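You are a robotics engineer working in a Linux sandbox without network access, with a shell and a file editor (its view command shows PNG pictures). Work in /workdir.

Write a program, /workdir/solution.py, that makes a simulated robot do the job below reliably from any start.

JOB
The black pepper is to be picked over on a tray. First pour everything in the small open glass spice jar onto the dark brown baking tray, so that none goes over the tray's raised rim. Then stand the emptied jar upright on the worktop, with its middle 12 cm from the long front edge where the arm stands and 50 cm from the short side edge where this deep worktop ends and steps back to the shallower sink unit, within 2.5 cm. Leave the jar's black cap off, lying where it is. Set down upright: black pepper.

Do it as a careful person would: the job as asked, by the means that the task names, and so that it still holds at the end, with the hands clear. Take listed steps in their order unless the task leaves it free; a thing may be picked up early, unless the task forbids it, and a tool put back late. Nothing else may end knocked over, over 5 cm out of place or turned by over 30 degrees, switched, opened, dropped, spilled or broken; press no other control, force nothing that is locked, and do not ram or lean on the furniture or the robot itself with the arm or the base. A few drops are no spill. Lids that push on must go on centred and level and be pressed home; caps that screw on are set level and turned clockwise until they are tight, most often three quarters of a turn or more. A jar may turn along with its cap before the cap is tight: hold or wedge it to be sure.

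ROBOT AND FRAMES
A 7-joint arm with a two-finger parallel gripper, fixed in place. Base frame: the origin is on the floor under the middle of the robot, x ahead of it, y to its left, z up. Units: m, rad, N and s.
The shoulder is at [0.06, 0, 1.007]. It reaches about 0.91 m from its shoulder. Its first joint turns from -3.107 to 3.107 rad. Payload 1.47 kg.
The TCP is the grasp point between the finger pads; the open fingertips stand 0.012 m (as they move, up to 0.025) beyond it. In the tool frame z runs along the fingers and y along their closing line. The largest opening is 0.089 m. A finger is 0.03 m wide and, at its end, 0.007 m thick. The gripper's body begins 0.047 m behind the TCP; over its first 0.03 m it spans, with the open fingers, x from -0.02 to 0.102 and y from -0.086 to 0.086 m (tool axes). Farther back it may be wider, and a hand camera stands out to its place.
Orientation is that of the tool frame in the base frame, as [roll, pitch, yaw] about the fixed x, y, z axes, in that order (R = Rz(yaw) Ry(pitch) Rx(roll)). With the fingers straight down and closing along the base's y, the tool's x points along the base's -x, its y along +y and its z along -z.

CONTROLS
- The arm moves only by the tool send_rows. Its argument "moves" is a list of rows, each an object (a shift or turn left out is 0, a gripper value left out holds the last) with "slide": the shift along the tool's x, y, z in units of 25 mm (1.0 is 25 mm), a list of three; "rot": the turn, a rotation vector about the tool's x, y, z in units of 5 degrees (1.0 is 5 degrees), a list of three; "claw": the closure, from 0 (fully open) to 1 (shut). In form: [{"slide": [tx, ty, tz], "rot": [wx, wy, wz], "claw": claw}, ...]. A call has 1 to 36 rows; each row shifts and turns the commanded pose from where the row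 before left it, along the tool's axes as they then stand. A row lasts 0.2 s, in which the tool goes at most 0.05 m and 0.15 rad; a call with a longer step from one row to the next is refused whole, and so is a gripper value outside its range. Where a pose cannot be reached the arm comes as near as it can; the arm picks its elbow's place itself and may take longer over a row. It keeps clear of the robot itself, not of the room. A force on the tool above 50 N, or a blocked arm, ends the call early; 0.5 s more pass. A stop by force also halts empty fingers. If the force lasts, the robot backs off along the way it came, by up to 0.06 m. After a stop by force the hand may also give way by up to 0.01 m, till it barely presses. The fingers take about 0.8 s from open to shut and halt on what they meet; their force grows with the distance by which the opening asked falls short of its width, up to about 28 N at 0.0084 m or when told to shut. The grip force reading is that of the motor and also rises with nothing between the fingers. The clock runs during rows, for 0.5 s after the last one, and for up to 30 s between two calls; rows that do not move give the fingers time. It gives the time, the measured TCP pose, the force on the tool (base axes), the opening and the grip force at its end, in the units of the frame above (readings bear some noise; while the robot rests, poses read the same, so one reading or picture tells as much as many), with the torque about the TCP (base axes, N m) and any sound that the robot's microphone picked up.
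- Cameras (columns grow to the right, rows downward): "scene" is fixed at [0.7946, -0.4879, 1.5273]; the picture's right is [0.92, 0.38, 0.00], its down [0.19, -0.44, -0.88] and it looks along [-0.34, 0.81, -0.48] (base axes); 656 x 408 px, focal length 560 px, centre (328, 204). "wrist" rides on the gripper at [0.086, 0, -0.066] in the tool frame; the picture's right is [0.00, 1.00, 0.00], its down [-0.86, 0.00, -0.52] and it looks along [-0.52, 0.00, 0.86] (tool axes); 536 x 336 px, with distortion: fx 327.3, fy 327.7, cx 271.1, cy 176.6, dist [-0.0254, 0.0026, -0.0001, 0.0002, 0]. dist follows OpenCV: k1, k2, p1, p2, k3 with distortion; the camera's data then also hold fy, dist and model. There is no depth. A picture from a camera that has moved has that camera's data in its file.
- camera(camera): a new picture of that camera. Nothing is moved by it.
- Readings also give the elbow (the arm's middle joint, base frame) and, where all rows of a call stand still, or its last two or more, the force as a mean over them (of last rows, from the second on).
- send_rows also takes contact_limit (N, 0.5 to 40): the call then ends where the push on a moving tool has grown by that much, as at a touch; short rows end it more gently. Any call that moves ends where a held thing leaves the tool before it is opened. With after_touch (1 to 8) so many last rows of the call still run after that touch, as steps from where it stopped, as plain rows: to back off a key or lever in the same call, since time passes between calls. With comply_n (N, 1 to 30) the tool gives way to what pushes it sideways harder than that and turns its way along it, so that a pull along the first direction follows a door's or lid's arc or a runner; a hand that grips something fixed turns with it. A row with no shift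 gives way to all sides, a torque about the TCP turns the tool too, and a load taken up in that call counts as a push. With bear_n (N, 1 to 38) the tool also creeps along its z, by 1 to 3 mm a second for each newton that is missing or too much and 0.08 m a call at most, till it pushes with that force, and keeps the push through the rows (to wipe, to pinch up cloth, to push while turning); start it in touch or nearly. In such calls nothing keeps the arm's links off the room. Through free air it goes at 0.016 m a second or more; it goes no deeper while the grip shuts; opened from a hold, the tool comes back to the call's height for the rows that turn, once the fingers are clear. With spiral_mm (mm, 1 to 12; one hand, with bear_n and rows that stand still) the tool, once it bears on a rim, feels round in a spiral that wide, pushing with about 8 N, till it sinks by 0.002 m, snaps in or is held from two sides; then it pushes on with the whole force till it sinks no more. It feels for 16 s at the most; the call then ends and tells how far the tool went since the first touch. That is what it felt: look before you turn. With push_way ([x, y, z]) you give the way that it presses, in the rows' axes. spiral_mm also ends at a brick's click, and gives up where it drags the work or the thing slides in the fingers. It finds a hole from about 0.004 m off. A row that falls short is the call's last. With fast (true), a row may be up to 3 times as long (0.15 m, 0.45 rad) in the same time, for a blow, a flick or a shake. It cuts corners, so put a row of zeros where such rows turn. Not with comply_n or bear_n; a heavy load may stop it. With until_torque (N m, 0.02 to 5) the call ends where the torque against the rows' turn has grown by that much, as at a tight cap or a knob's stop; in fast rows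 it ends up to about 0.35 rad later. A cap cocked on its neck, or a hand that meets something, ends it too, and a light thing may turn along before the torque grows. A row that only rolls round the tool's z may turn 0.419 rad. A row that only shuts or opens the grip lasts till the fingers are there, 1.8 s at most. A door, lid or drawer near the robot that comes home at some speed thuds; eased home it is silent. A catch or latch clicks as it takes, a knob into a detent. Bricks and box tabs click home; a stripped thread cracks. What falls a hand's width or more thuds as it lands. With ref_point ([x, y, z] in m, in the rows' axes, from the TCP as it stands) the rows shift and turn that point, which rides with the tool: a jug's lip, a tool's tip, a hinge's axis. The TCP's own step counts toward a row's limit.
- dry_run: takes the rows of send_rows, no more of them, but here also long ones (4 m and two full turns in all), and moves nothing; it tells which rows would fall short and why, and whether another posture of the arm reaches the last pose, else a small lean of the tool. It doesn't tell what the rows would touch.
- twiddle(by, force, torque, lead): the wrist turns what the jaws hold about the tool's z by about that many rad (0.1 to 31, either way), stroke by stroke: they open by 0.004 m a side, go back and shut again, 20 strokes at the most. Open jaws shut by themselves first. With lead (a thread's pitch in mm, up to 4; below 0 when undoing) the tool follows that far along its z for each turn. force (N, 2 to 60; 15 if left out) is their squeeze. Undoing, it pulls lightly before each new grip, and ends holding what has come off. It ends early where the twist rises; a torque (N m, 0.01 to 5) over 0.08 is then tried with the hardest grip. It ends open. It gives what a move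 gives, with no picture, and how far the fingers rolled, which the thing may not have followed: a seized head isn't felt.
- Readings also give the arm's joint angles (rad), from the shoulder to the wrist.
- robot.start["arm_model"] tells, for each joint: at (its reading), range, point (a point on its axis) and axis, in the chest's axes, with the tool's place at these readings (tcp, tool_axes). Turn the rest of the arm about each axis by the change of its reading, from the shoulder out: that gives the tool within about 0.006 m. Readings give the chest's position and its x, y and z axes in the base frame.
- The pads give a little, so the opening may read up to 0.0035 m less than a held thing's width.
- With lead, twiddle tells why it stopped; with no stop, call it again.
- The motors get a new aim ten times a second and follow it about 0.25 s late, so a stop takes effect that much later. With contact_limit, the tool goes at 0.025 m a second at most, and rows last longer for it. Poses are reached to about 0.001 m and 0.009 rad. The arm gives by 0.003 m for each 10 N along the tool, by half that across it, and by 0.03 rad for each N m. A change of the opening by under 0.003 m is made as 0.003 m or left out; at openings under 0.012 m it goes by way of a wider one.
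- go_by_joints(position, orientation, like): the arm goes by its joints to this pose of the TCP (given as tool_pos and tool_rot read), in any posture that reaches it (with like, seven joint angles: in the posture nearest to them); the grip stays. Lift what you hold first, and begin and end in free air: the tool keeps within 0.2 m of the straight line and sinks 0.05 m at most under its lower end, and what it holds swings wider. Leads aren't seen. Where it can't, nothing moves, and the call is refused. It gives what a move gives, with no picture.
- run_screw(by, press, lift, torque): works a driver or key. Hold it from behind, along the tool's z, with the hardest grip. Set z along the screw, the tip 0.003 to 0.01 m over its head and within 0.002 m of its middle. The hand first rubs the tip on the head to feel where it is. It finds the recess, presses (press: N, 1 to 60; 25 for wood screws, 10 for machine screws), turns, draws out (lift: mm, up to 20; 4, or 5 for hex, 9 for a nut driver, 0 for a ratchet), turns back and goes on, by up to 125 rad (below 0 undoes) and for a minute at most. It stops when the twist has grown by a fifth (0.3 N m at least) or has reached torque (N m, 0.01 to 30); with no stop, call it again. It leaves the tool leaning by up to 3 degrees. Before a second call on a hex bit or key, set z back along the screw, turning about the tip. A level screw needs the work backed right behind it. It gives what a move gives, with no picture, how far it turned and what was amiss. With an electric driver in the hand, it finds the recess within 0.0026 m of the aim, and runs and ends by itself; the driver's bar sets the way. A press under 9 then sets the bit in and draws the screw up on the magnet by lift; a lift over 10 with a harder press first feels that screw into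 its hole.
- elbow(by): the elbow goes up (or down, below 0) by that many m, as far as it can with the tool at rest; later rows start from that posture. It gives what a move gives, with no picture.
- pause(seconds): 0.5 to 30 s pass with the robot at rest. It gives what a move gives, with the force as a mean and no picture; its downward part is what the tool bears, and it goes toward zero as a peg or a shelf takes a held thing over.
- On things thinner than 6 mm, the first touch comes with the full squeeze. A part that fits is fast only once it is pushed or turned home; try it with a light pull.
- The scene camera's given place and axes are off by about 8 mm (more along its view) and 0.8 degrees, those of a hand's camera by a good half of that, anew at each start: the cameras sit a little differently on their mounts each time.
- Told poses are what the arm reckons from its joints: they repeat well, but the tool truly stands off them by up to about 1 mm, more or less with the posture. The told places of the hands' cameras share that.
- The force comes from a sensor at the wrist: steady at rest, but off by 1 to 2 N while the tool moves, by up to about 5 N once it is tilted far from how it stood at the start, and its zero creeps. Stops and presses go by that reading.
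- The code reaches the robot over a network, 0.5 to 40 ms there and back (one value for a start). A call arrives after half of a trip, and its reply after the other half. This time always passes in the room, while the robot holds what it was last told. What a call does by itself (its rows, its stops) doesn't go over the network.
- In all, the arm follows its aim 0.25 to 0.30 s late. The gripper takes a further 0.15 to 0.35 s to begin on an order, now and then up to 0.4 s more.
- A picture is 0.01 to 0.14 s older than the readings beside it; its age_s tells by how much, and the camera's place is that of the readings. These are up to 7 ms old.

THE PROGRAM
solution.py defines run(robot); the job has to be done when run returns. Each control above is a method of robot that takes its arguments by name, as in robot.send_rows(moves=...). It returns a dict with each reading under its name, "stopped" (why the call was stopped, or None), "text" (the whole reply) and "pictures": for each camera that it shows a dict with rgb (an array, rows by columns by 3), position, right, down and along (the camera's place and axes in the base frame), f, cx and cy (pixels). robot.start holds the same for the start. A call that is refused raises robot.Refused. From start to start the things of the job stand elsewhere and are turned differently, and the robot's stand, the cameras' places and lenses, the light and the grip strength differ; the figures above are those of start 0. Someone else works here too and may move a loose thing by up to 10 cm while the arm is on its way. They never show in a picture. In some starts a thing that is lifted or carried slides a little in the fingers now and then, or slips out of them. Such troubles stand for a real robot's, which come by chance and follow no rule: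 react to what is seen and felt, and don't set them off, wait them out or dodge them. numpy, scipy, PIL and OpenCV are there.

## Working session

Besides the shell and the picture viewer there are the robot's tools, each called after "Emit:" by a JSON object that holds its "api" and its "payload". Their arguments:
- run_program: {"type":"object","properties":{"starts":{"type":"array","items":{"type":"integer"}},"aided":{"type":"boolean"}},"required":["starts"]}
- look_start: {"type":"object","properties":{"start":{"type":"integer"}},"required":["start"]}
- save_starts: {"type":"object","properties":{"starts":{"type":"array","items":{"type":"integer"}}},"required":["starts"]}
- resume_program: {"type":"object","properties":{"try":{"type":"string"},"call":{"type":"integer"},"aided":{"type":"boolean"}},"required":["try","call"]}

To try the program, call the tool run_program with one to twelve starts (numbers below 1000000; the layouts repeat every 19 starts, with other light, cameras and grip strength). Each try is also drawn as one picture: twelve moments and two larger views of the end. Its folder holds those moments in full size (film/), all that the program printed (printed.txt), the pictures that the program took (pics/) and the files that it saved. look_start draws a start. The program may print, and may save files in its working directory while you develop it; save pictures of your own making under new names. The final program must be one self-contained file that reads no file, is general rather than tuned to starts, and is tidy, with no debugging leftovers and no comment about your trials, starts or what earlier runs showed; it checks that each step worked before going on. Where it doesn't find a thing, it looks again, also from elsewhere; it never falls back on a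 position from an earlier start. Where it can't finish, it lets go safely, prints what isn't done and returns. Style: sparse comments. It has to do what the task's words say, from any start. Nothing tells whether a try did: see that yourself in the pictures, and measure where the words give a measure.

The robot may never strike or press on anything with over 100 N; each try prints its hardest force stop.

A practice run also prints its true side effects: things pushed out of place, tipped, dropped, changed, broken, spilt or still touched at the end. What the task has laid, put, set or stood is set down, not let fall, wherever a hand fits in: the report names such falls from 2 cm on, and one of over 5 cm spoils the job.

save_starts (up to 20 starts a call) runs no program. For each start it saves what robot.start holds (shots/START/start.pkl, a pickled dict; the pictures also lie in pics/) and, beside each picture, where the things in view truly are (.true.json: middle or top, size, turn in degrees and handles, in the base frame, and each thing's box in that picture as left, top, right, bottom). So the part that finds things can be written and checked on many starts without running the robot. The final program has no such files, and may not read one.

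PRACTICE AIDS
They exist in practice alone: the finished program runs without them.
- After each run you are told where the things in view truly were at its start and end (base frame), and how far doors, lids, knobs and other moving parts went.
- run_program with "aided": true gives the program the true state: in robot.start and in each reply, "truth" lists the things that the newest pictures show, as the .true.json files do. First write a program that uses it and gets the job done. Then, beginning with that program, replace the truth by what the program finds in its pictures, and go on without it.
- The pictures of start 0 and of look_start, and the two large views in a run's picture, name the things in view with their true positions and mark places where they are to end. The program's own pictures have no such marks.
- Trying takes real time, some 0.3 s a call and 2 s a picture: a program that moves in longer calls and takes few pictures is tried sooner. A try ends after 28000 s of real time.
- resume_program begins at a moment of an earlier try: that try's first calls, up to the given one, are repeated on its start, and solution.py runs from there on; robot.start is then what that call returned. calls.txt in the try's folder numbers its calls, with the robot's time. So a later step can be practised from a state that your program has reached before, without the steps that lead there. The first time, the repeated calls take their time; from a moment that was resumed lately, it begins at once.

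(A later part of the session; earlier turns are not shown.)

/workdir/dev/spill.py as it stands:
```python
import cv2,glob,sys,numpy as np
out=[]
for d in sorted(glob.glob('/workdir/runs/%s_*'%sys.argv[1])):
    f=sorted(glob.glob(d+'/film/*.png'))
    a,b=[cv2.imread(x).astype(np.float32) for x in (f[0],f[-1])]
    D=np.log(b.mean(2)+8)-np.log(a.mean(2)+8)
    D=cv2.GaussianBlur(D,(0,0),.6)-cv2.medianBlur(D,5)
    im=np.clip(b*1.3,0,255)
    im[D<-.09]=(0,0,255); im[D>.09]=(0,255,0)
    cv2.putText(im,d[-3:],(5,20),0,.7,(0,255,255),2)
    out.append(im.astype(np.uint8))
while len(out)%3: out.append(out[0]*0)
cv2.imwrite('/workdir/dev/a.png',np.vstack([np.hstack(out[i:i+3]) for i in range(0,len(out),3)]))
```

Emit:
{"api": "run_program", "payload": {"starts": [211,212,213,214,215,216,217,218,219,220,221,222]}}

```text
start 211: the program ran to its end; ended at 115 s after 51 calls; force stops 0; side effects: none; picture: runs/032_start211/film.png
truly, at the start (base frame, m): black pepper jar middle [0.361, 0.233, 0.96], turned -171.0 degrees; baking tray middle [0.739, 0.375, 0.922], turned -42.0 degrees; lid middle [0.297, 0.41, 0.919], turned -45.0 degrees
truly, at the end (base frame, m): black pepper jar middle [0.445, 0.218, 0.96], turned 164.0 degrees; baking tray middle [0.739, 0.375, 0.922], turned -42.0 degrees; lid middle [0.297, 0.41, 0.919], turned -45.0 degrees; top pan unit pan drawer middle [0.48, 0.355, 0.784], slid to 0.0 (shut 0.0, open 0.475)
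truly, parts that move: top pan unit pan drawer slides from 0 (shut) to 475 (open) mm: 0 at the start, 0 to 0 on the way, 0 at the end; middle pan unit pan drawer slides from 0 (shut) to 475 (open) mm: 0 at the start, 0 to 0 on the way, 0 at the end

start 212: the program ran to its end; ended at 127 s after 65 calls; force stops 0; side effects: none; picture: runs/032_start212/film.png
truly, at the start (base frame, m): black pepper jar middle [0.413, -0.23, 0.96], turned -135.0 degrees; baking tray middle [0.655, -0.117, 0.922], turned -100.0 degrees; front ledge top [0.39, -0.8, 0.91], turned -90.0 degrees; lid middle [0.4, 0.13, 0.919], turned -90.0 degrees; wooden spoon middle [0.68, 0.08, 0.918], turned 2.0 degrees; cereal bowl middle [0.68, 0.24, 0.944], turned -90.0 degrees
truly, at the end (base frame, m): black pepper jar middle [0.37, -0.111, 0.96], turned -136.0 degrees; baking tray middle [0.655, -0.117, 0.922], turned -100.0 degrees; front ledge top [0.39, -0.8, 0.91], turned -90.0 degrees; lid middle [0.4, 0.13, 0.919], turned -90.0 degrees; wooden spoon middle [0.68, 0.08, 0.918], turned 2.0 degrees

start 213: the program ran to its end; ended at 108 s after 54 calls; force stops 0; side effects: none; picture: runs/032_start213/film.png
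truly, at the start (base frame, m): black pepper jar middle [0.303, -0.325, 0.96], turned -146.0 degrees; baking tray middle [0.594, -0.478, 0.922], turned -135.0 degrees; front ledge top [-0.113, -0.735, 0.91], turned -135.0 degrees
truly, at the end (base frame, m): black pepper jar middle [0.359, -0.238, 0.96], turned -124.0 degrees; baking tray middle [0.594, -0.478, 0.922], turned -135.0 degrees; front ledge top [-0.113, -0.735, 0.91], turned -135.0 degrees; lid middle [0.552, -0.085, 0.919], turned -135.0 degrees; top pan unit pan drawer middle [0.496, -0.268, 0.784], slid to 0.0 (shut 0.0, open 0.475); wooden spoon middle [0.714, -0.318, 0.918], turned -43.0 degrees
truly, parts that move: top pan unit pan drawer slides from 0 (shut) to 475 (open) mm: 0 at the start, 0 to 0 on the way, 0 at the end; oven mode dial turns from 0 (shut) to 270 (open) degrees: 0 at the start, 0 to 0 on the way, 0 at the end; middle pan unit pan drawer slides from 0 (shut) to 475 (open) mm: 0 at the start, 0 to 0 on the way, 0 at the end

start 214: the program ran to its end; ended at 126 s after 67 calls; force stops 0; side effects: none; picture: runs/032_start214/film.png
truly, at the start (base frame, m): black pepper jar middle [0.276, -0.47, 0.96], turned -83.0 degrees; baking tray middle [0.479, -0.552, 0.922], turned 137.0 degrees; lid middle [0.481, -0.156, 0.919], turned -135.0 degrees; cereal bowl middle [0.757, -0.276, 0.944], turned -135.0 degrees
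truly, at the end (base frame, m): black pepper jar middle [0.293, -0.303, 0.96], turned -75.0 degrees; baking tray middle [0.479, -0.552, 0.922], turned 137.0 degrees; lid middle [0.481, -0.156, 0.919], turned -135.0 degrees; wooden spoon middle [0.643, -0.389, 0.918], turned -43.0 degrees
Setback: the jar slid down in the fingers.

start 215: the program ran to its end; ended at 102 s after 47 calls; force stops 0; side effects: none; picture: runs/032_start215/film.png
truly, at the start (base frame, m): black pepper jar middle [0.413, 0.217, 0.96], turned -11.0 degrees; baking tray middle [0.598, 0.433, 0.922], turned 123.0 degrees
truly, at the end (base frame, m): black pepper jar middle [0.338, 0.257, 0.96], turned 6.0 degrees; baking tray middle [0.598, 0.433, 0.922], turned 123.0 degrees; lid middle [0.191, 0.446, 0.919], turned -45.0 degrees; top pan unit pan drawer middle [0.374, 0.39, 0.784], slid to 0.0 (shut 0.0, open 0.475)
truly, parts that move: top pan unit pan drawer slides from 0 (shut) to 475 (open) mm: 0 at the start, 0 to 0 on the way, 0 at the end; middle pan unit pan drawer slides from 0 (shut) to 475 (open) mm: 0 at the start, 0 to 0 on the way, 0 at the end

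start 216: the program ran to its end; ended at 114 s after 53 calls; force stops 0; side effects: none; picture: runs/032_start216/film.png
truly, at the start (base frame, m): black pepper jar middle [0.684, 0.054, 0.96], turned 159.0 degrees; baking tray middle [0.592, 0.537, 0.922], turned -45.0 degrees; front ledge top [0.912, -0.148, 0.91], turned -45.0 degrees
truly, at the end (base frame, m): black pepper jar middle [0.412, 0.316, 0.96], turned -157.0 degrees; baking tray middle [0.592, 0.537, 0.922], turned -45.0 degrees; front ledge top [0.912, -0.148, 0.91], turned -45.0 degrees; lid middle [0.261, 0.516, 0.919], turned -45.0 degrees; top pan unit pan drawer middle [0.445, 0.461, 0.784], slid to 0.0 (shut 0.0, open 0.475)
truly, parts that move: oven mode dial turns from 0 (shut) to 270 (open) degrees: 0 at the start, 0 to 0 on the way, 0 at the end; top pan unit pan drawer slides from 0 (shut) to 475 (open) mm: 0 at the start, 0 to 0 on the way, 0 at the end

start 217: the program ran to its end; ended at 109 s after 63 calls; force stops 0; side effects: none; picture: runs/032_start217/film.png
truly, at the start (base frame, m): black pepper jar middle [0.457, 0.01, 0.96], turned -108.0 degrees; baking tray middle [0.667, 0.338, 0.922], turned 134.0 degrees; front ledge top [0.948, -0.325, 0.91], turned -45.0 degrees; lid middle [0.297, 0.34, 0.919], turned -45.0 degrees
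truly, at the end (base frame, m): black pepper jar middle [0.448, 0.152, 0.96], turned -91.0 degrees; baking tray middle [0.667, 0.338, 0.922], turned 134.0 degrees; front ledge top [0.948, -0.325, 0.91], turned -45.0 degrees; lid middle [0.297, 0.34, 0.919], turned -45.0 degrees
truly, parts that move: top pan unit pan drawer slides from 0 (shut) to 475 (open) mm: 0 at the start, 0 to 0 on the way, 0 at the end

start 218: the program ran to its end; ended at 108 s after 51 calls; force stops 0; side effects: none; picture: runs/032_start218/film.png
truly, at the start (base frame, m): black pepper jar middle [0.249, 0.318, 0.96], turned 3.0 degrees; baking tray middle [0.478, 0.488, 0.922], turned -129.0 degrees; front ledge top [0.735, -0.113, 0.91], turned -45.0 degrees; lid middle [0.085, 0.552, 0.919], turned -45.0 degrees
truly, at the end (base frame, m): black pepper jar middle [0.237, 0.357, 0.96], turned -6.0 degrees; baking tray middle [0.478, 0.488, 0.922], turned -129.0 degrees; lid middle [0.085, 0.552, 0.919], turned -45.0 degrees
truly, parts that move: top pan unit pan drawer slides from 0 (shut) to 475 (open) mm: 0 at the start, 0 to 0 on the way, 0 at the end; middle pan unit pan drawer slides from 0 (shut) to 475 (open) mm: 0 at the start, 0 to 0 on the way, 0 at the end

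start 219: the program ran to its end; ended at 99 s after 47 calls; force stops 0; side effects: none; picture: runs/032_start219/film.png
truly, at the start (base frame, m): black pepper jar middle [0.411, 0.367, 0.96], turned -6.0 degrees; baking tray middle [0.584, 0.488, 0.922], turned -45.0 degrees; lid middle [0.191, 0.445, 0.919], turned -45.0 degrees
truly, at the end (base frame, m): black pepper jar middle [0.339, 0.26, 0.96], turned 6.0 degrees; baking tray middle [0.584, 0.488, 0.922], turned -45.0 degrees; lid middle [0.191, 0.445, 0.919], turned -45.0 degrees

start 220: the program ran to its end; ended at 105 s after 57 calls; force stops 0; side effects: none; picture: runs/032_start220/film.png
truly, at the start (base frame, m): black pepper jar middle [0.374, -0.368, 0.96], turned 156.0 degrees; baking tray middle [0.523, -0.549, 0.922], turned -135.0 degrees; front ledge top [-0.184, -0.806, 0.91], turned -135.0 degrees
truly, at the end (base frame, m): black pepper jar middle [0.291, -0.302, 0.96], turned 138.0 degrees; baking tray middle [0.523, -0.549, 0.922], turned -135.0 degrees; front ledge top [-0.184, -0.806, 0.91], turned -135.0 degrees; wooden spoon middle [0.644, -0.389, 0.918], turned -43.0 degrees

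start 221: the program ran to its end; ended at 266 s after 137 calls; force stops 0; side effects: none; picture: runs/032_start221/film.png
truly, at the start (base frame, m): black pepper jar middle [0.379, 0.263, 0.96], turned -144.0 degrees; baking tray middle [0.693, 0.448, 0.922], turned -37.0 degrees; front ledge top [0.948, -0.184, 0.91], turned -45.0 degrees
truly, at the end (base frame, m): black pepper jar middle [0.446, 0.292, 0.96], turned 46.0 degrees; baking tray middle [0.693, 0.448, 0.922], turned -37.0 degrees; lid middle [0.297, 0.481, 0.919], turned -45.0 degrees
truly, parts that move: top pan unit pan drawer slides from 0 (shut) to 475 (open) mm: 0 at the start, 0 to 0 on the way, 0 at the end
Setback: the jar slid down in the fingers.
Setback: the jar slipped out of the fingers.
Setback: the jar slid down in the fingers.

start 222: the program ran to its end; ended at 137 s after 52 calls; force stops 0; side effects: none; picture: runs/032_start222/film.png
truly, at the start (base frame, m): black pepper jar middle [0.267, -0.437, 0.96], turned 90.0 degrees; baking tray middle [0.676, -0.184, 0.922], turned -69.0 degrees; front ledge top [0.39, -0.8, 0.91], turned -90.0 degrees
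truly, at the end (base frame, m): black pepper jar middle [0.371, -0.106, 0.96], turned 115.0 degrees; baking tray middle [0.676, -0.184, 0.922], turned -69.0 degrees; front ledge top [0.39, -0.8, 0.91], turned -90.0 degrees
```

Emit:
{"api": "run_program", "payload": {"starts": [223,224,225,226,227,228,229,230,231,232,233,234]}}

```text
start 223: the program ran to its end; ended at 116 s after 47 calls; force stops 0; side effects: none; picture: runs/033_start223/film.png
truly, at the start (base frame, m): black pepper jar middle [0.198, 0.389, 0.96], turned -10.0 degrees; baking tray middle [0.546, 0.504, 0.922], turned -49.0 degrees; lid middle [0.085, 0.552, 0.919], turned -45.0 degrees
truly, at the end (base frame, m): black pepper jar middle [0.235, 0.359, 0.96], turned -14.0 degrees; baking tray middle [0.546, 0.504, 0.922], turned -49.0 degrees; lid middle [0.085, 0.552, 0.919], turned -45.0 degrees; top pan unit pan drawer middle [0.268, 0.496, 0.784], slid to 0.0 (shut 0.0, open 0.475)
truly, parts that move: top pan unit pan drawer slides from 0 (shut) to 475 (open) mm: 0 at the start, 0 to 0 on the way, 0 at the end

start 224: the program ran to its end; ended at 107 s after 53 calls; force stops 0; side effects: none; picture: runs/033_start224/film.png
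truly, at the start (base frame, m): black pepper jar middle [0.396, 0.2, 0.96], turned -68.0 degrees; baking tray middle [0.661, 0.393, 0.922], turned -136.0 degrees; front ledge top [0.912, -0.219, 0.91], turned -45.0 degrees
truly, at the end (base frame, m): black pepper jar middle [0.411, 0.256, 0.96], turned -69.0 degrees; baking tray middle [0.661, 0.393, 0.922], turned -136.0 degrees; lid middle [0.261, 0.446, 0.919], turned -45.0 degrees; top pan unit pan drawer middle [0.445, 0.39, 0.784], slid to 0.0 (shut 0.0, open 0.475)
truly, parts that move: top pan unit pan drawer slides from 0 (shut) to 475 (open) mm: 0 at the start, 0 to 0 on the way, 0 at the end; oven mode dial turns from 0 (shut) to 270 (open) degrees: 0 at the start, 0 to 0 on the way, 0 at the end; middle pan unit pan drawer slides from 0 (shut) to 475 (open) mm: 0 at the start, 0 to 0 on the way, 0 at the end

start 225: the program ran to its end; ended at 105 s after 48 calls; force stops 0; side effects: none; picture: runs/033_start225/film.png
truly, at the start (base frame, m): black pepper jar middle [0.665, 0.156, 0.96], turned 144.0 degrees; baking tray middle [0.69, 0.524, 0.922], turned -45.0 degrees; front ledge top [0.948, -0.183, 0.91], turned -45.0 degrees; lid middle [0.297, 0.481, 0.919], turned -45.0 degrees
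truly, at the end (base frame, m): black pepper jar middle [0.447, 0.29, 0.96], turned 168.0 degrees; baking tray middle [0.69, 0.524, 0.922], turned -45.0 degrees; front ledge top [0.948, -0.183, 0.91], turned -45.0 degrees; lid middle [0.297, 0.481, 0.919], turned -45.0 degrees
truly, parts that move: top pan unit pan drawer slides from 0 (shut) to 475 (open) mm: 0 at the start, 0 to 0 on the way, 0 at the end

start 226: the program ran to its end; ended at 109 s after 51 calls; force stops 0; side effects: none; picture: runs/033_start226/film.png
truly, at the start (base frame, m): black pepper jar middle [0.416, 0.212, 0.96], turned -2.0 degrees; baking tray middle [0.766, 0.355, 0.922], turned 136.0 degrees
truly, at the end (base frame, m): black pepper jar middle [0.446, 0.22, 0.96], turned -8.0 degrees; baking tray middle [0.766, 0.355, 0.922], turned 136.0 degrees; lid middle [0.297, 0.41, 0.919], turned -45.0 degrees; top pan unit pan drawer middle [0.48, 0.355, 0.784], slid to 0.0 (shut 0.0, open 0.475)
truly, parts that move: top pan unit pan drawer slides from 0 (shut) to 475 (open) mm: 0 at the start, 0 to 0 on the way, 0 at the end; middle pan unit pan drawer slides from 0 (shut) to 475 (open) mm: 0 at the start, 0 to 0 on the way, 0 at the end

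start 227: the program ran to its end; ended at 105 s after 51 calls; force stops 0; side effects: none; picture: runs/033_start227/film.png
truly, at the start (base frame, m): black pepper jar middle [0.546, 0.043, 0.96], turned 35.0 degrees; baking tray middle [0.709, 0.414, 0.922], turned -136.0 degrees; front ledge top [0.948, -0.254, 0.91], turned -45.0 degrees; lid middle [0.297, 0.41, 0.919], turned -45.0 degrees
truly, at the end (base frame, m): black pepper jar middle [0.445, 0.217, 0.96], turned 74.0 degrees; baking tray middle [0.709, 0.414, 0.922], turned -136.0 degrees; front ledge top [0.948, -0.254, 0.91], turned -45.0 degrees; lid middle [0.297, 0.41, 0.919], turned -45.0 degrees
truly, parts that move: top pan unit pan drawer slides from 0 (shut) to 475 (open) mm: 0 at the start, 0 to 0 on the way, 0 at the end

start 228: the program ran to its end; ended at 129 s after 69 calls; force stops 0; side effects: none; picture: runs/033_start228/film.png
truly, at the start (base frame, m): black pepper jar middle [0.655, 0.091, 0.96], turned -33.0 degrees; baking tray middle [0.655, 0.417, 0.922], turned -45.0 degrees; lid middle [0.261, 0.375, 0.919], turned -45.0 degrees
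truly, at the end (base frame, m): black pepper jar middle [0.411, 0.179, 0.96], turned 19.0 degrees; baking tray middle [0.655, 0.417, 0.922], turned -45.0 degrees; lid middle [0.261, 0.375, 0.919], turned -45.0 degrees; top pan unit pan drawer middle [0.445, 0.319, 0.784], slid to 0.0 (shut 0.0, open 0.475)
truly, parts that move: top pan unit pan drawer slides from 0 (shut) to 475 (open) mm: 0 at the start, 0 to 0 on the way, 0 at the end; middle pan unit pan drawer slides from 0 (shut) to 475 (open) mm: 0 at the start, 0 to 0 on the way, 0 at the end
Setback: the jar slid down in the fingers.

start 229: the program ran to its end; ended at 107 s after 47 calls; force stops 0; side effects: none; picture: runs/033_start229/film.png
truly, at the start (base frame, m): black pepper jar middle [0.482, 0.49, 0.96], turned -155.0 degrees; baking tray middle [0.191, 0.726, 0.922], turned -88.0 degrees; front ledge top [0.8, 0.39, 0.91], turned 0.0 degrees
truly, at the end (base frame, m): black pepper jar middle [0.11, 0.369, 0.96], turned -102.0 degrees; baking tray middle [0.191, 0.726, 0.922], turned -88.0 degrees; front ledge top [0.8, 0.39, 0.91], turned 0.0 degrees; lid middle [-0.13, 0.4, 0.919], turned 0.0 degrees

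start 230: the program ran to its end; ended at 107 s after 47 calls; force stops 0; side effects: none; picture: runs/033_start230/film.png
truly, at the start (base frame, m): black pepper jar middle [0.361, 0.233, 0.96], turned -171.0 degrees; baking tray middle [0.739, 0.376, 0.922], turned -42.0 degrees; lid middle [0.297, 0.41, 0.919], turned -45.0 degrees
truly, at the end (base frame, m): black pepper jar middle [0.446, 0.212, 0.96], turned 164.0 degrees; baking tray middle [0.739, 0.376, 0.922], turned -42.0 degrees; lid middle [0.297, 0.41, 0.919], turned -45.0 degrees
truly, parts that move: top pan unit pan drawer slides from 0 (shut) to 475 (open) mm: 0 at the start, 0 to 0 on the way, 0 at the end

start 231: the program ran to its end; ended at 126 s after 57 calls; force stops 0; side effects: none; picture: runs/033_start231/film.png
truly, at the start (base frame, m): black pepper jar middle [0.413, -0.23, 0.96], turned -135.0 degrees; baking tray middle [0.655, -0.117, 0.922], turned -100.0 degrees; front ledge top [0.39, -0.8, 0.91], turned -90.0 degrees; lid middle [0.4, 0.13, 0.919], turned -90.0 degrees
truly, at the end (base frame, m): black pepper jar middle [0.371, -0.11, 0.96], turned -140.0 degrees; baking tray middle [0.655, -0.117, 0.922], turned -100.0 degrees; front ledge top [0.39, -0.8, 0.91], turned -90.0 degrees; lid middle [0.4, 0.13, 0.919], turned -90.0 degrees; wooden spoon middle [0.68, 0.08, 0.918], turned 2.0 degrees; cereal bowl middle [0.68, 0.24, 0.944], turned -90.0 degrees

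start 232: the program ran to its end; ended at 109 s after 49 calls; force stops 0; side effects: none; picture: runs/033_start232/film.png
truly, at the start (base frame, m): black pepper jar middle [0.303, -0.325, 0.96], turned -146.0 degrees; baking tray middle [0.594, -0.478, 0.922], turned -135.0 degrees; front ledge top [-0.113, -0.735, 0.91], turned -135.0 degrees; lid middle [0.552, -0.085, 0.919], turned -135.0 degrees
truly, at the end (base frame, m): black pepper jar middle [0.361, -0.233, 0.96], turned -130.0 degrees; baking tray middle [0.594, -0.478, 0.922], turned -135.0 degrees; front ledge top [-0.113, -0.735, 0.91], turned -135.0 degrees; lid middle [0.552, -0.085, 0.919], turned -135.0 degrees; top pan unit pan drawer middle [0.496, -0.268, 0.784], slid to 0.0 (shut 0.0, open 0.475)
truly, parts that move: top pan unit pan drawer slides from 0 (shut) to 475 (open) mm: 0 at the start, 0 to 0 on the way, 0 at the end; oven mode dial turns from 0 (shut) to 270 (open) degrees: 0 at the start, 0 to 0 on the way, 0 at the end; middle pan unit pan drawer slides from 0 (shut) to 475 (open) mm: 0 at the start, 0 to 0 on the way, 0 at the end

start 233: the program ran to its end; ended at 111 s after 57 calls; force stops 0; side effects: none; picture: runs/033_start233/film.png
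truly, at the start (base frame, m): black pepper jar middle [0.276, -0.469, 0.96], turned -83.0 degrees; baking tray middle [0.48, -0.551, 0.922], turned 137.0 degrees
truly, at the end (base frame, m): black pepper jar middle [0.291, -0.304, 0.96], turned -76.0 degrees; baking tray middle [0.48, -0.551, 0.922], turned 137.0 degrees; lid middle [0.481, -0.155, 0.919], turned -135.0 degrees; wooden spoon middle [0.644, -0.389, 0.918], turned -43.0 degrees

start 234: the program ran to its end; ended at 118 s after 69 calls; force stops 0; side effects: none; picture: runs/033_start234/film.png
truly, at the start (base frame, m): black pepper jar middle [0.413, 0.216, 0.96], turned -11.0 degrees; baking tray middle [0.598, 0.433, 0.922], turned 123.0 degrees; lid middle [0.191, 0.445, 0.919], turned -45.0 degrees
truly, at the end (base frame, m): black pepper jar middle [0.34, 0.253, 0.96], turned 6.0 degrees; baking tray middle [0.598, 0.433, 0.922], turned 123.0 degrees; lid middle [0.191, 0.445, 0.919], turned -45.0 degrees
truly, parts that move: top pan unit pan drawer slides from 0 (shut) to 475 (open) mm: 0 at the start, 0 to 0 on the way, 0 at the end; middle pan unit pan drawer slides from 0 (shut) to 475 (open) mm: 0 at the start, 0 to 0 on the way, 0 at the end
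```

```bash
cd /workdir; python3 dev/spill.py 032; cp dev/a.png dev/b.png; python3 dev/spill.py 033; cat runs/032_start221/printed.txt
```

```text
Setback: the jar slid down in the fingers.
Setback: the jar slipped out of the fingers.
Setback: the jar slid down in the fingers.
```

View /workdir/dev/b.png

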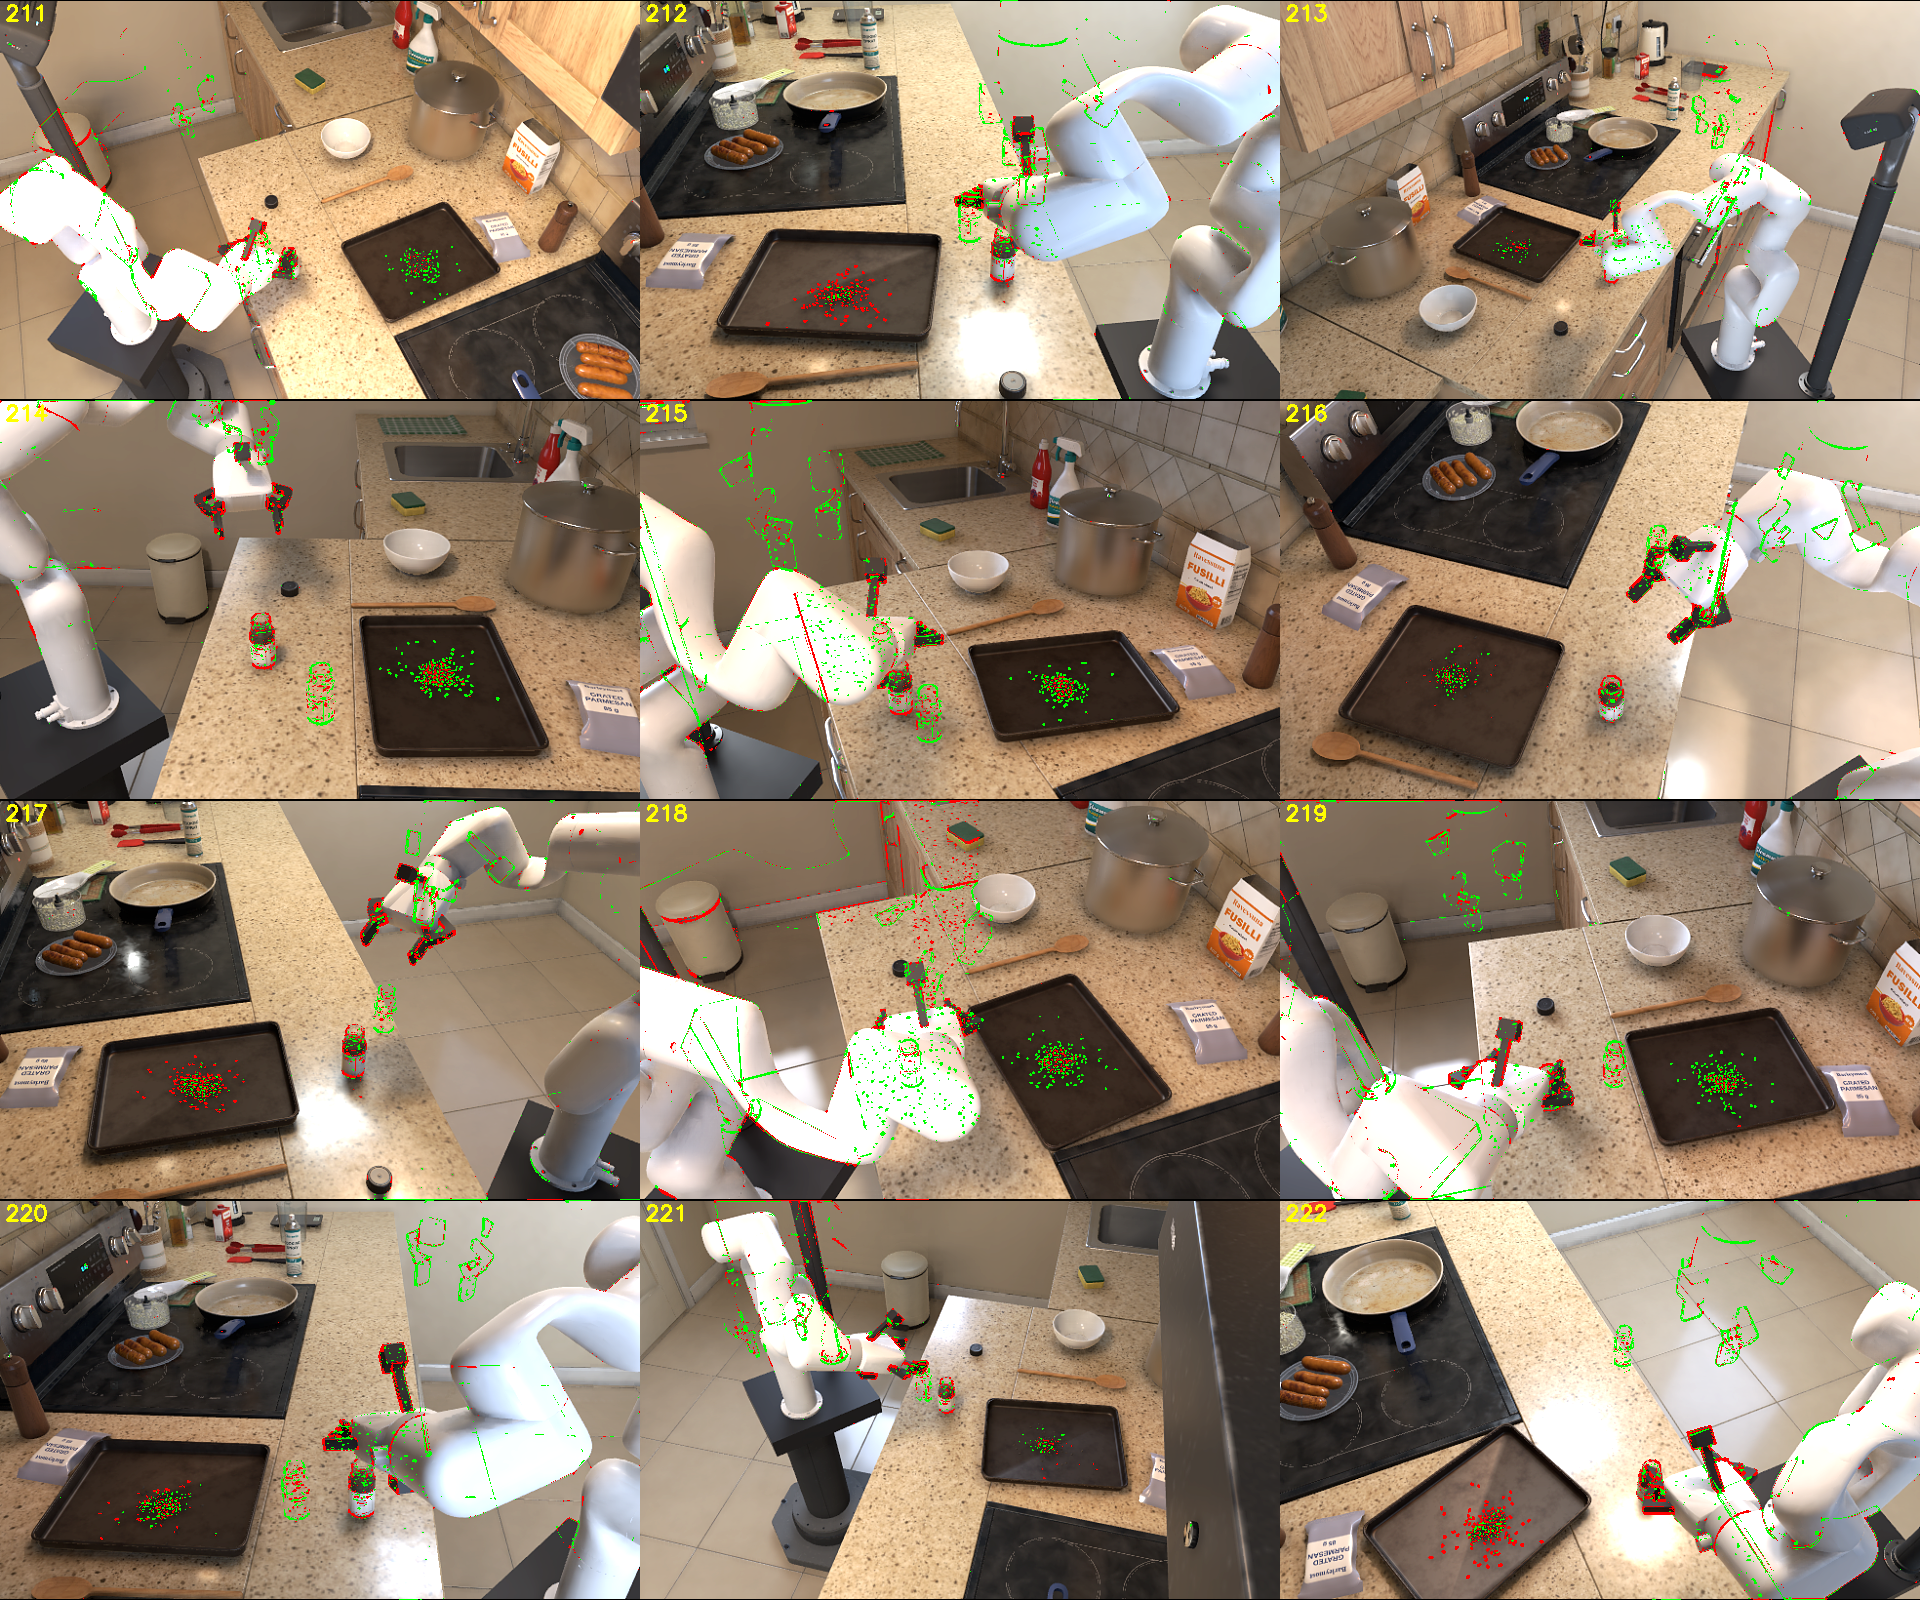

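View /workdir/dev/a.png

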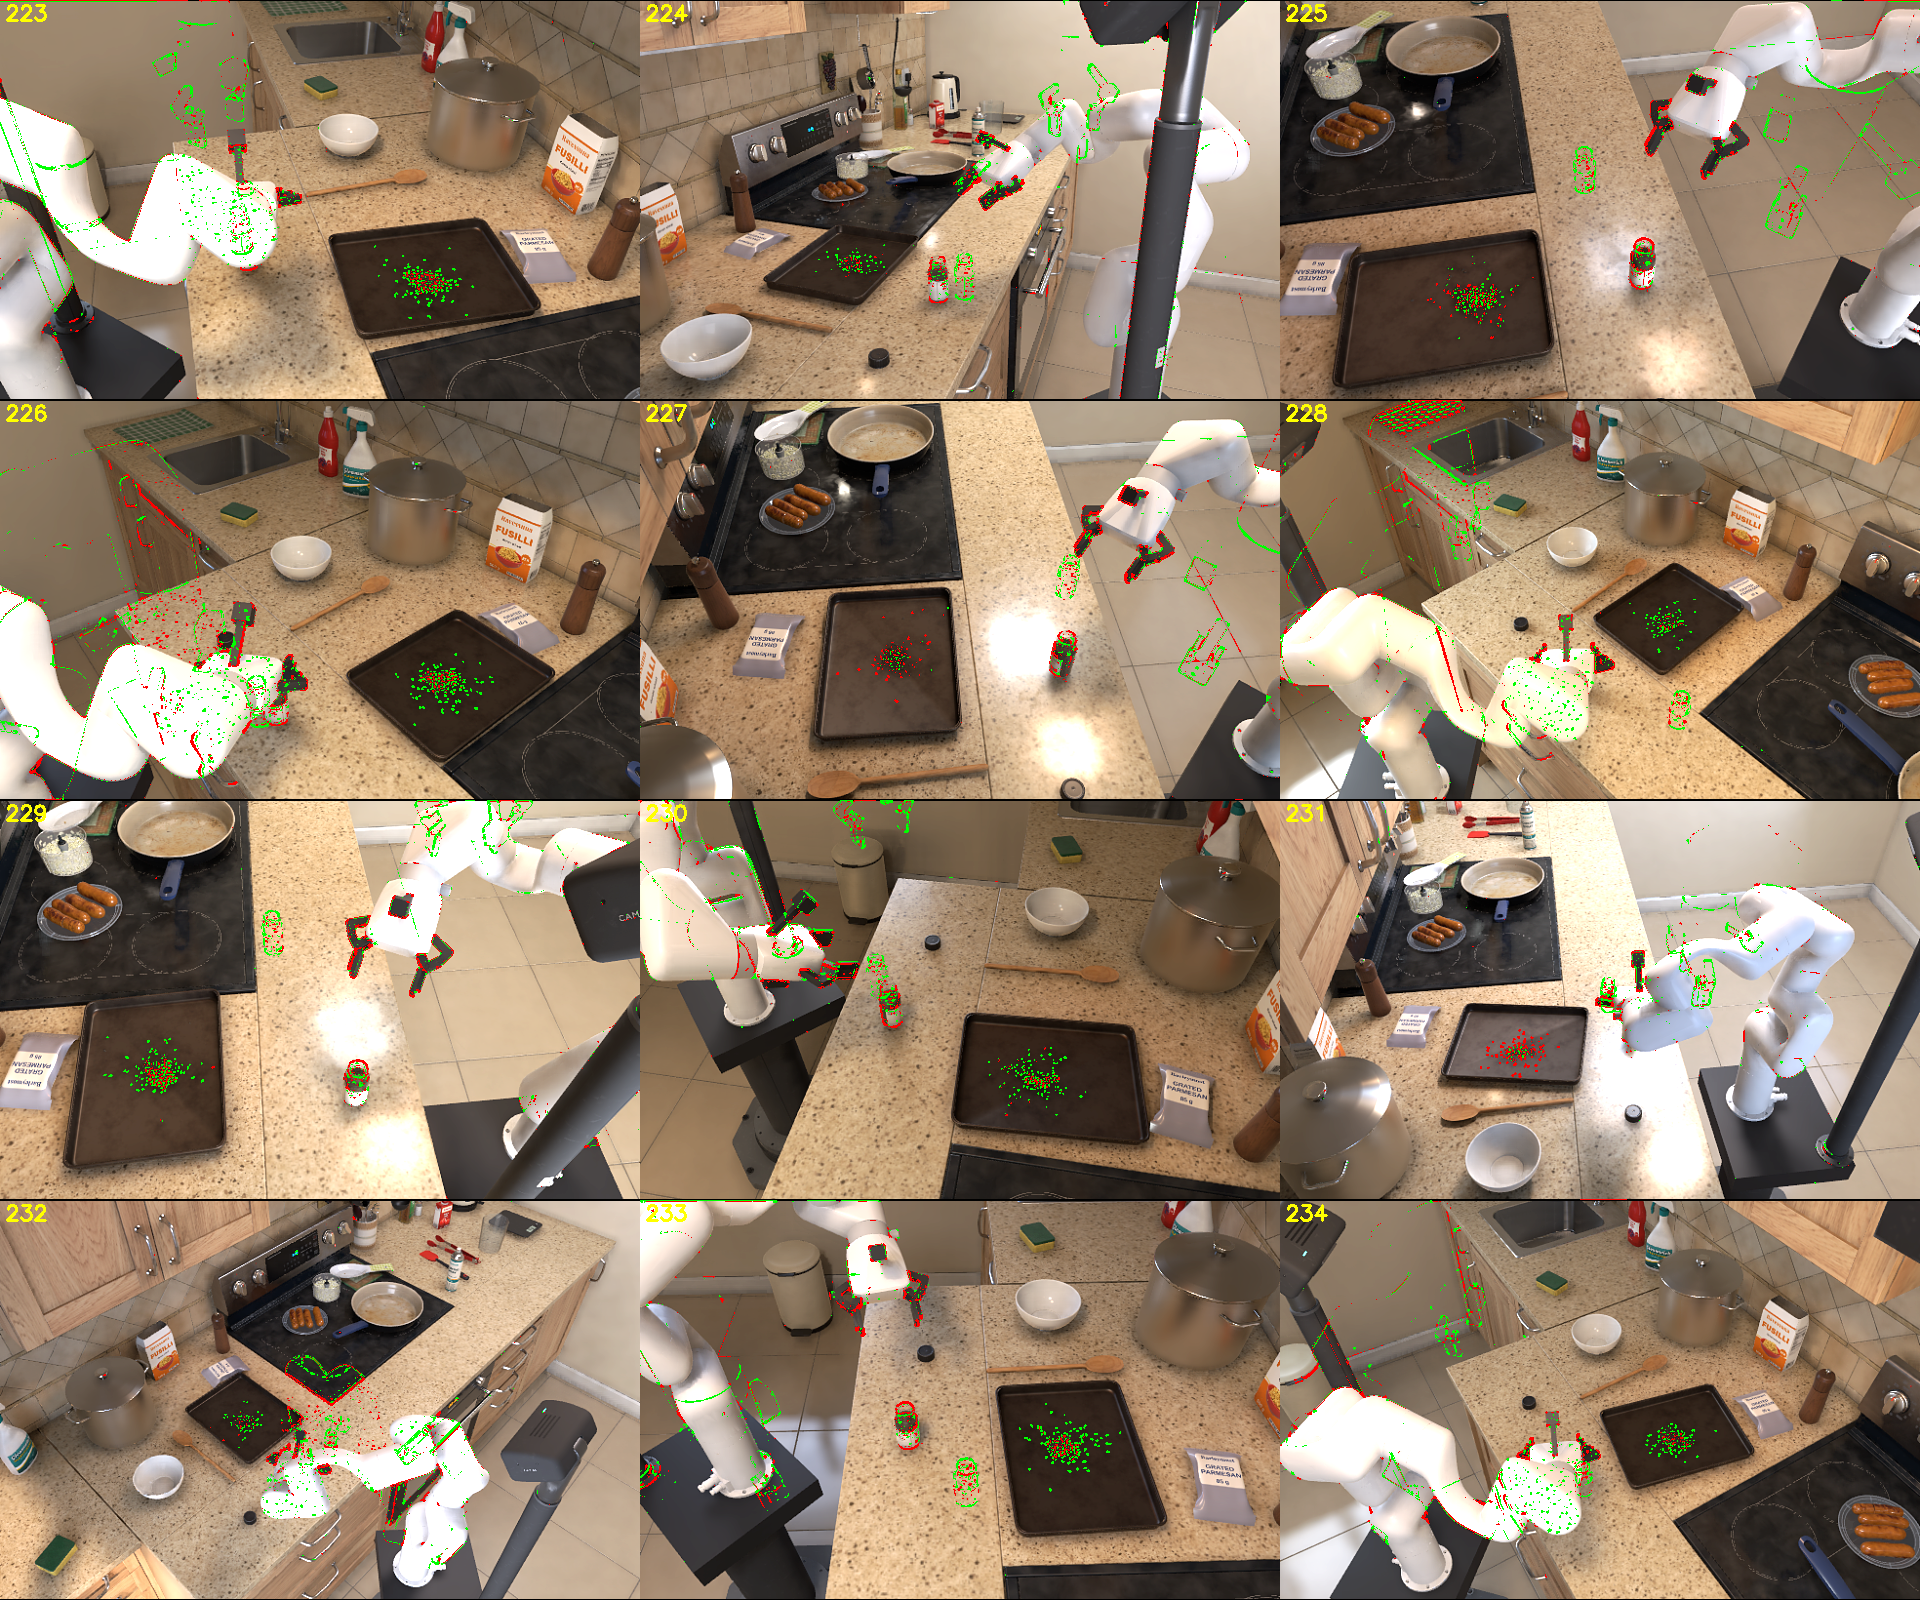

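View /workdir/runs/032_start221/film.png

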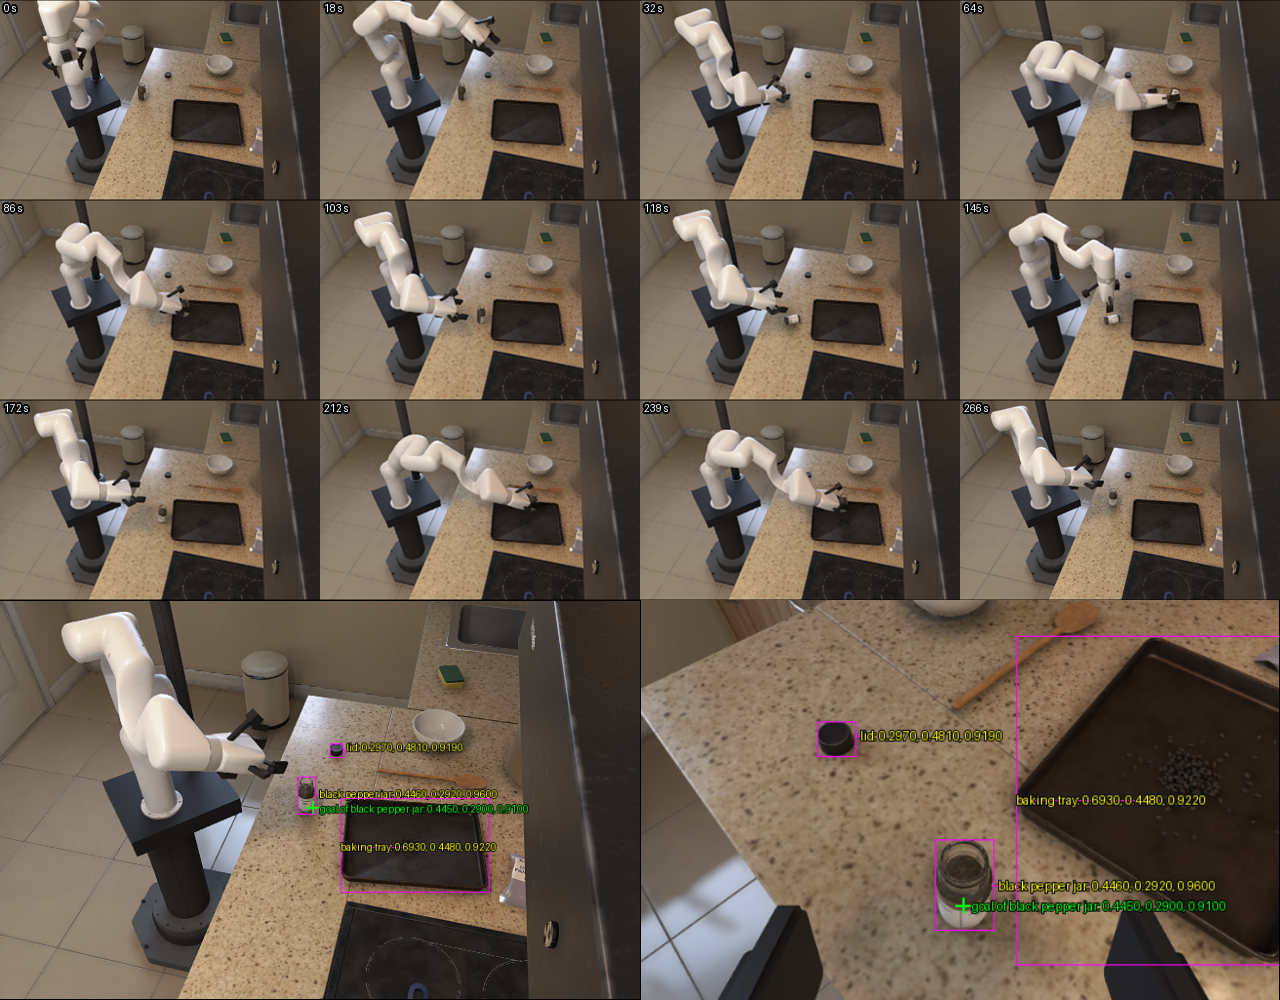

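```bash
cd /workdir; cmp solution.py runs/033_start234/solution.py && cmp solution.py runs/032_start211/solution.py && echo same; grep -n "dbg\|pickle\|truth\|imwrite\|#" solution.py; grep -c . runs/03[23]_*/printed.txt | grep -v ":0"; python3 - <<'EOF'
import numpy as np
G={0:(.41,.184),1:(.11,.37),2:(.446,.22),3:(.37,-.11),4:(.361,-.233),5:(.29,-.304),6:(.339,.255),7:(.41,.326),8:(.446,.149),9:(.233,.361),10:(.34,.255),11:(.29,-.304),12:(.446,.291),13:(.37,-.11),14:(.233,.361),15:(.41,.255),16:(.446,.29),17:(.445,.219),18:(.446,.22)}
E=[(.445,.218),(.37,-.111),(.359,-.238),(.293,-.303),(.338,.257),(.412,.316),(.448,.152),(.237,.357),(.339,.26),(.291,-.302),(.446,.292),(.371,-.106),(.235,.359),(.411,.256),(.447,.29),(.446,.22),(.445,.217),(.411,.179),(.11,.369),(.446,.212),(.371,-.11),(.361,-.233),(.291,-.304),(.34,.253)]
print([round(1000*float(np.hypot(*(np.array(e)-G[(211+i)%19])))) for i,e in enumerate(E)])
EOF
```

```text
same
24:LOOSE_HANG = 0.068  # any lower, the pads have too little of the jar's body
30:MAST_AZIMUTH = np.radians(100)  # farther left, a raised wrist meets the robot's own mast
58:# Geometry
99:# Arm
215:# Pictures
320:# Worktop
371:# Tray
427:# Jar
536:# The job
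runs/032_start214/printed.txt:1
runs/032_start221/printed.txt:3
runs/033_start228/printed.txt:1
[2, 1, 5, 3, 2, 10, 4, 6, 5, 2, 1, 4, 3, 1, 1, 1, 3, 5, 1, 8, 1, 0, 1, 2]
```

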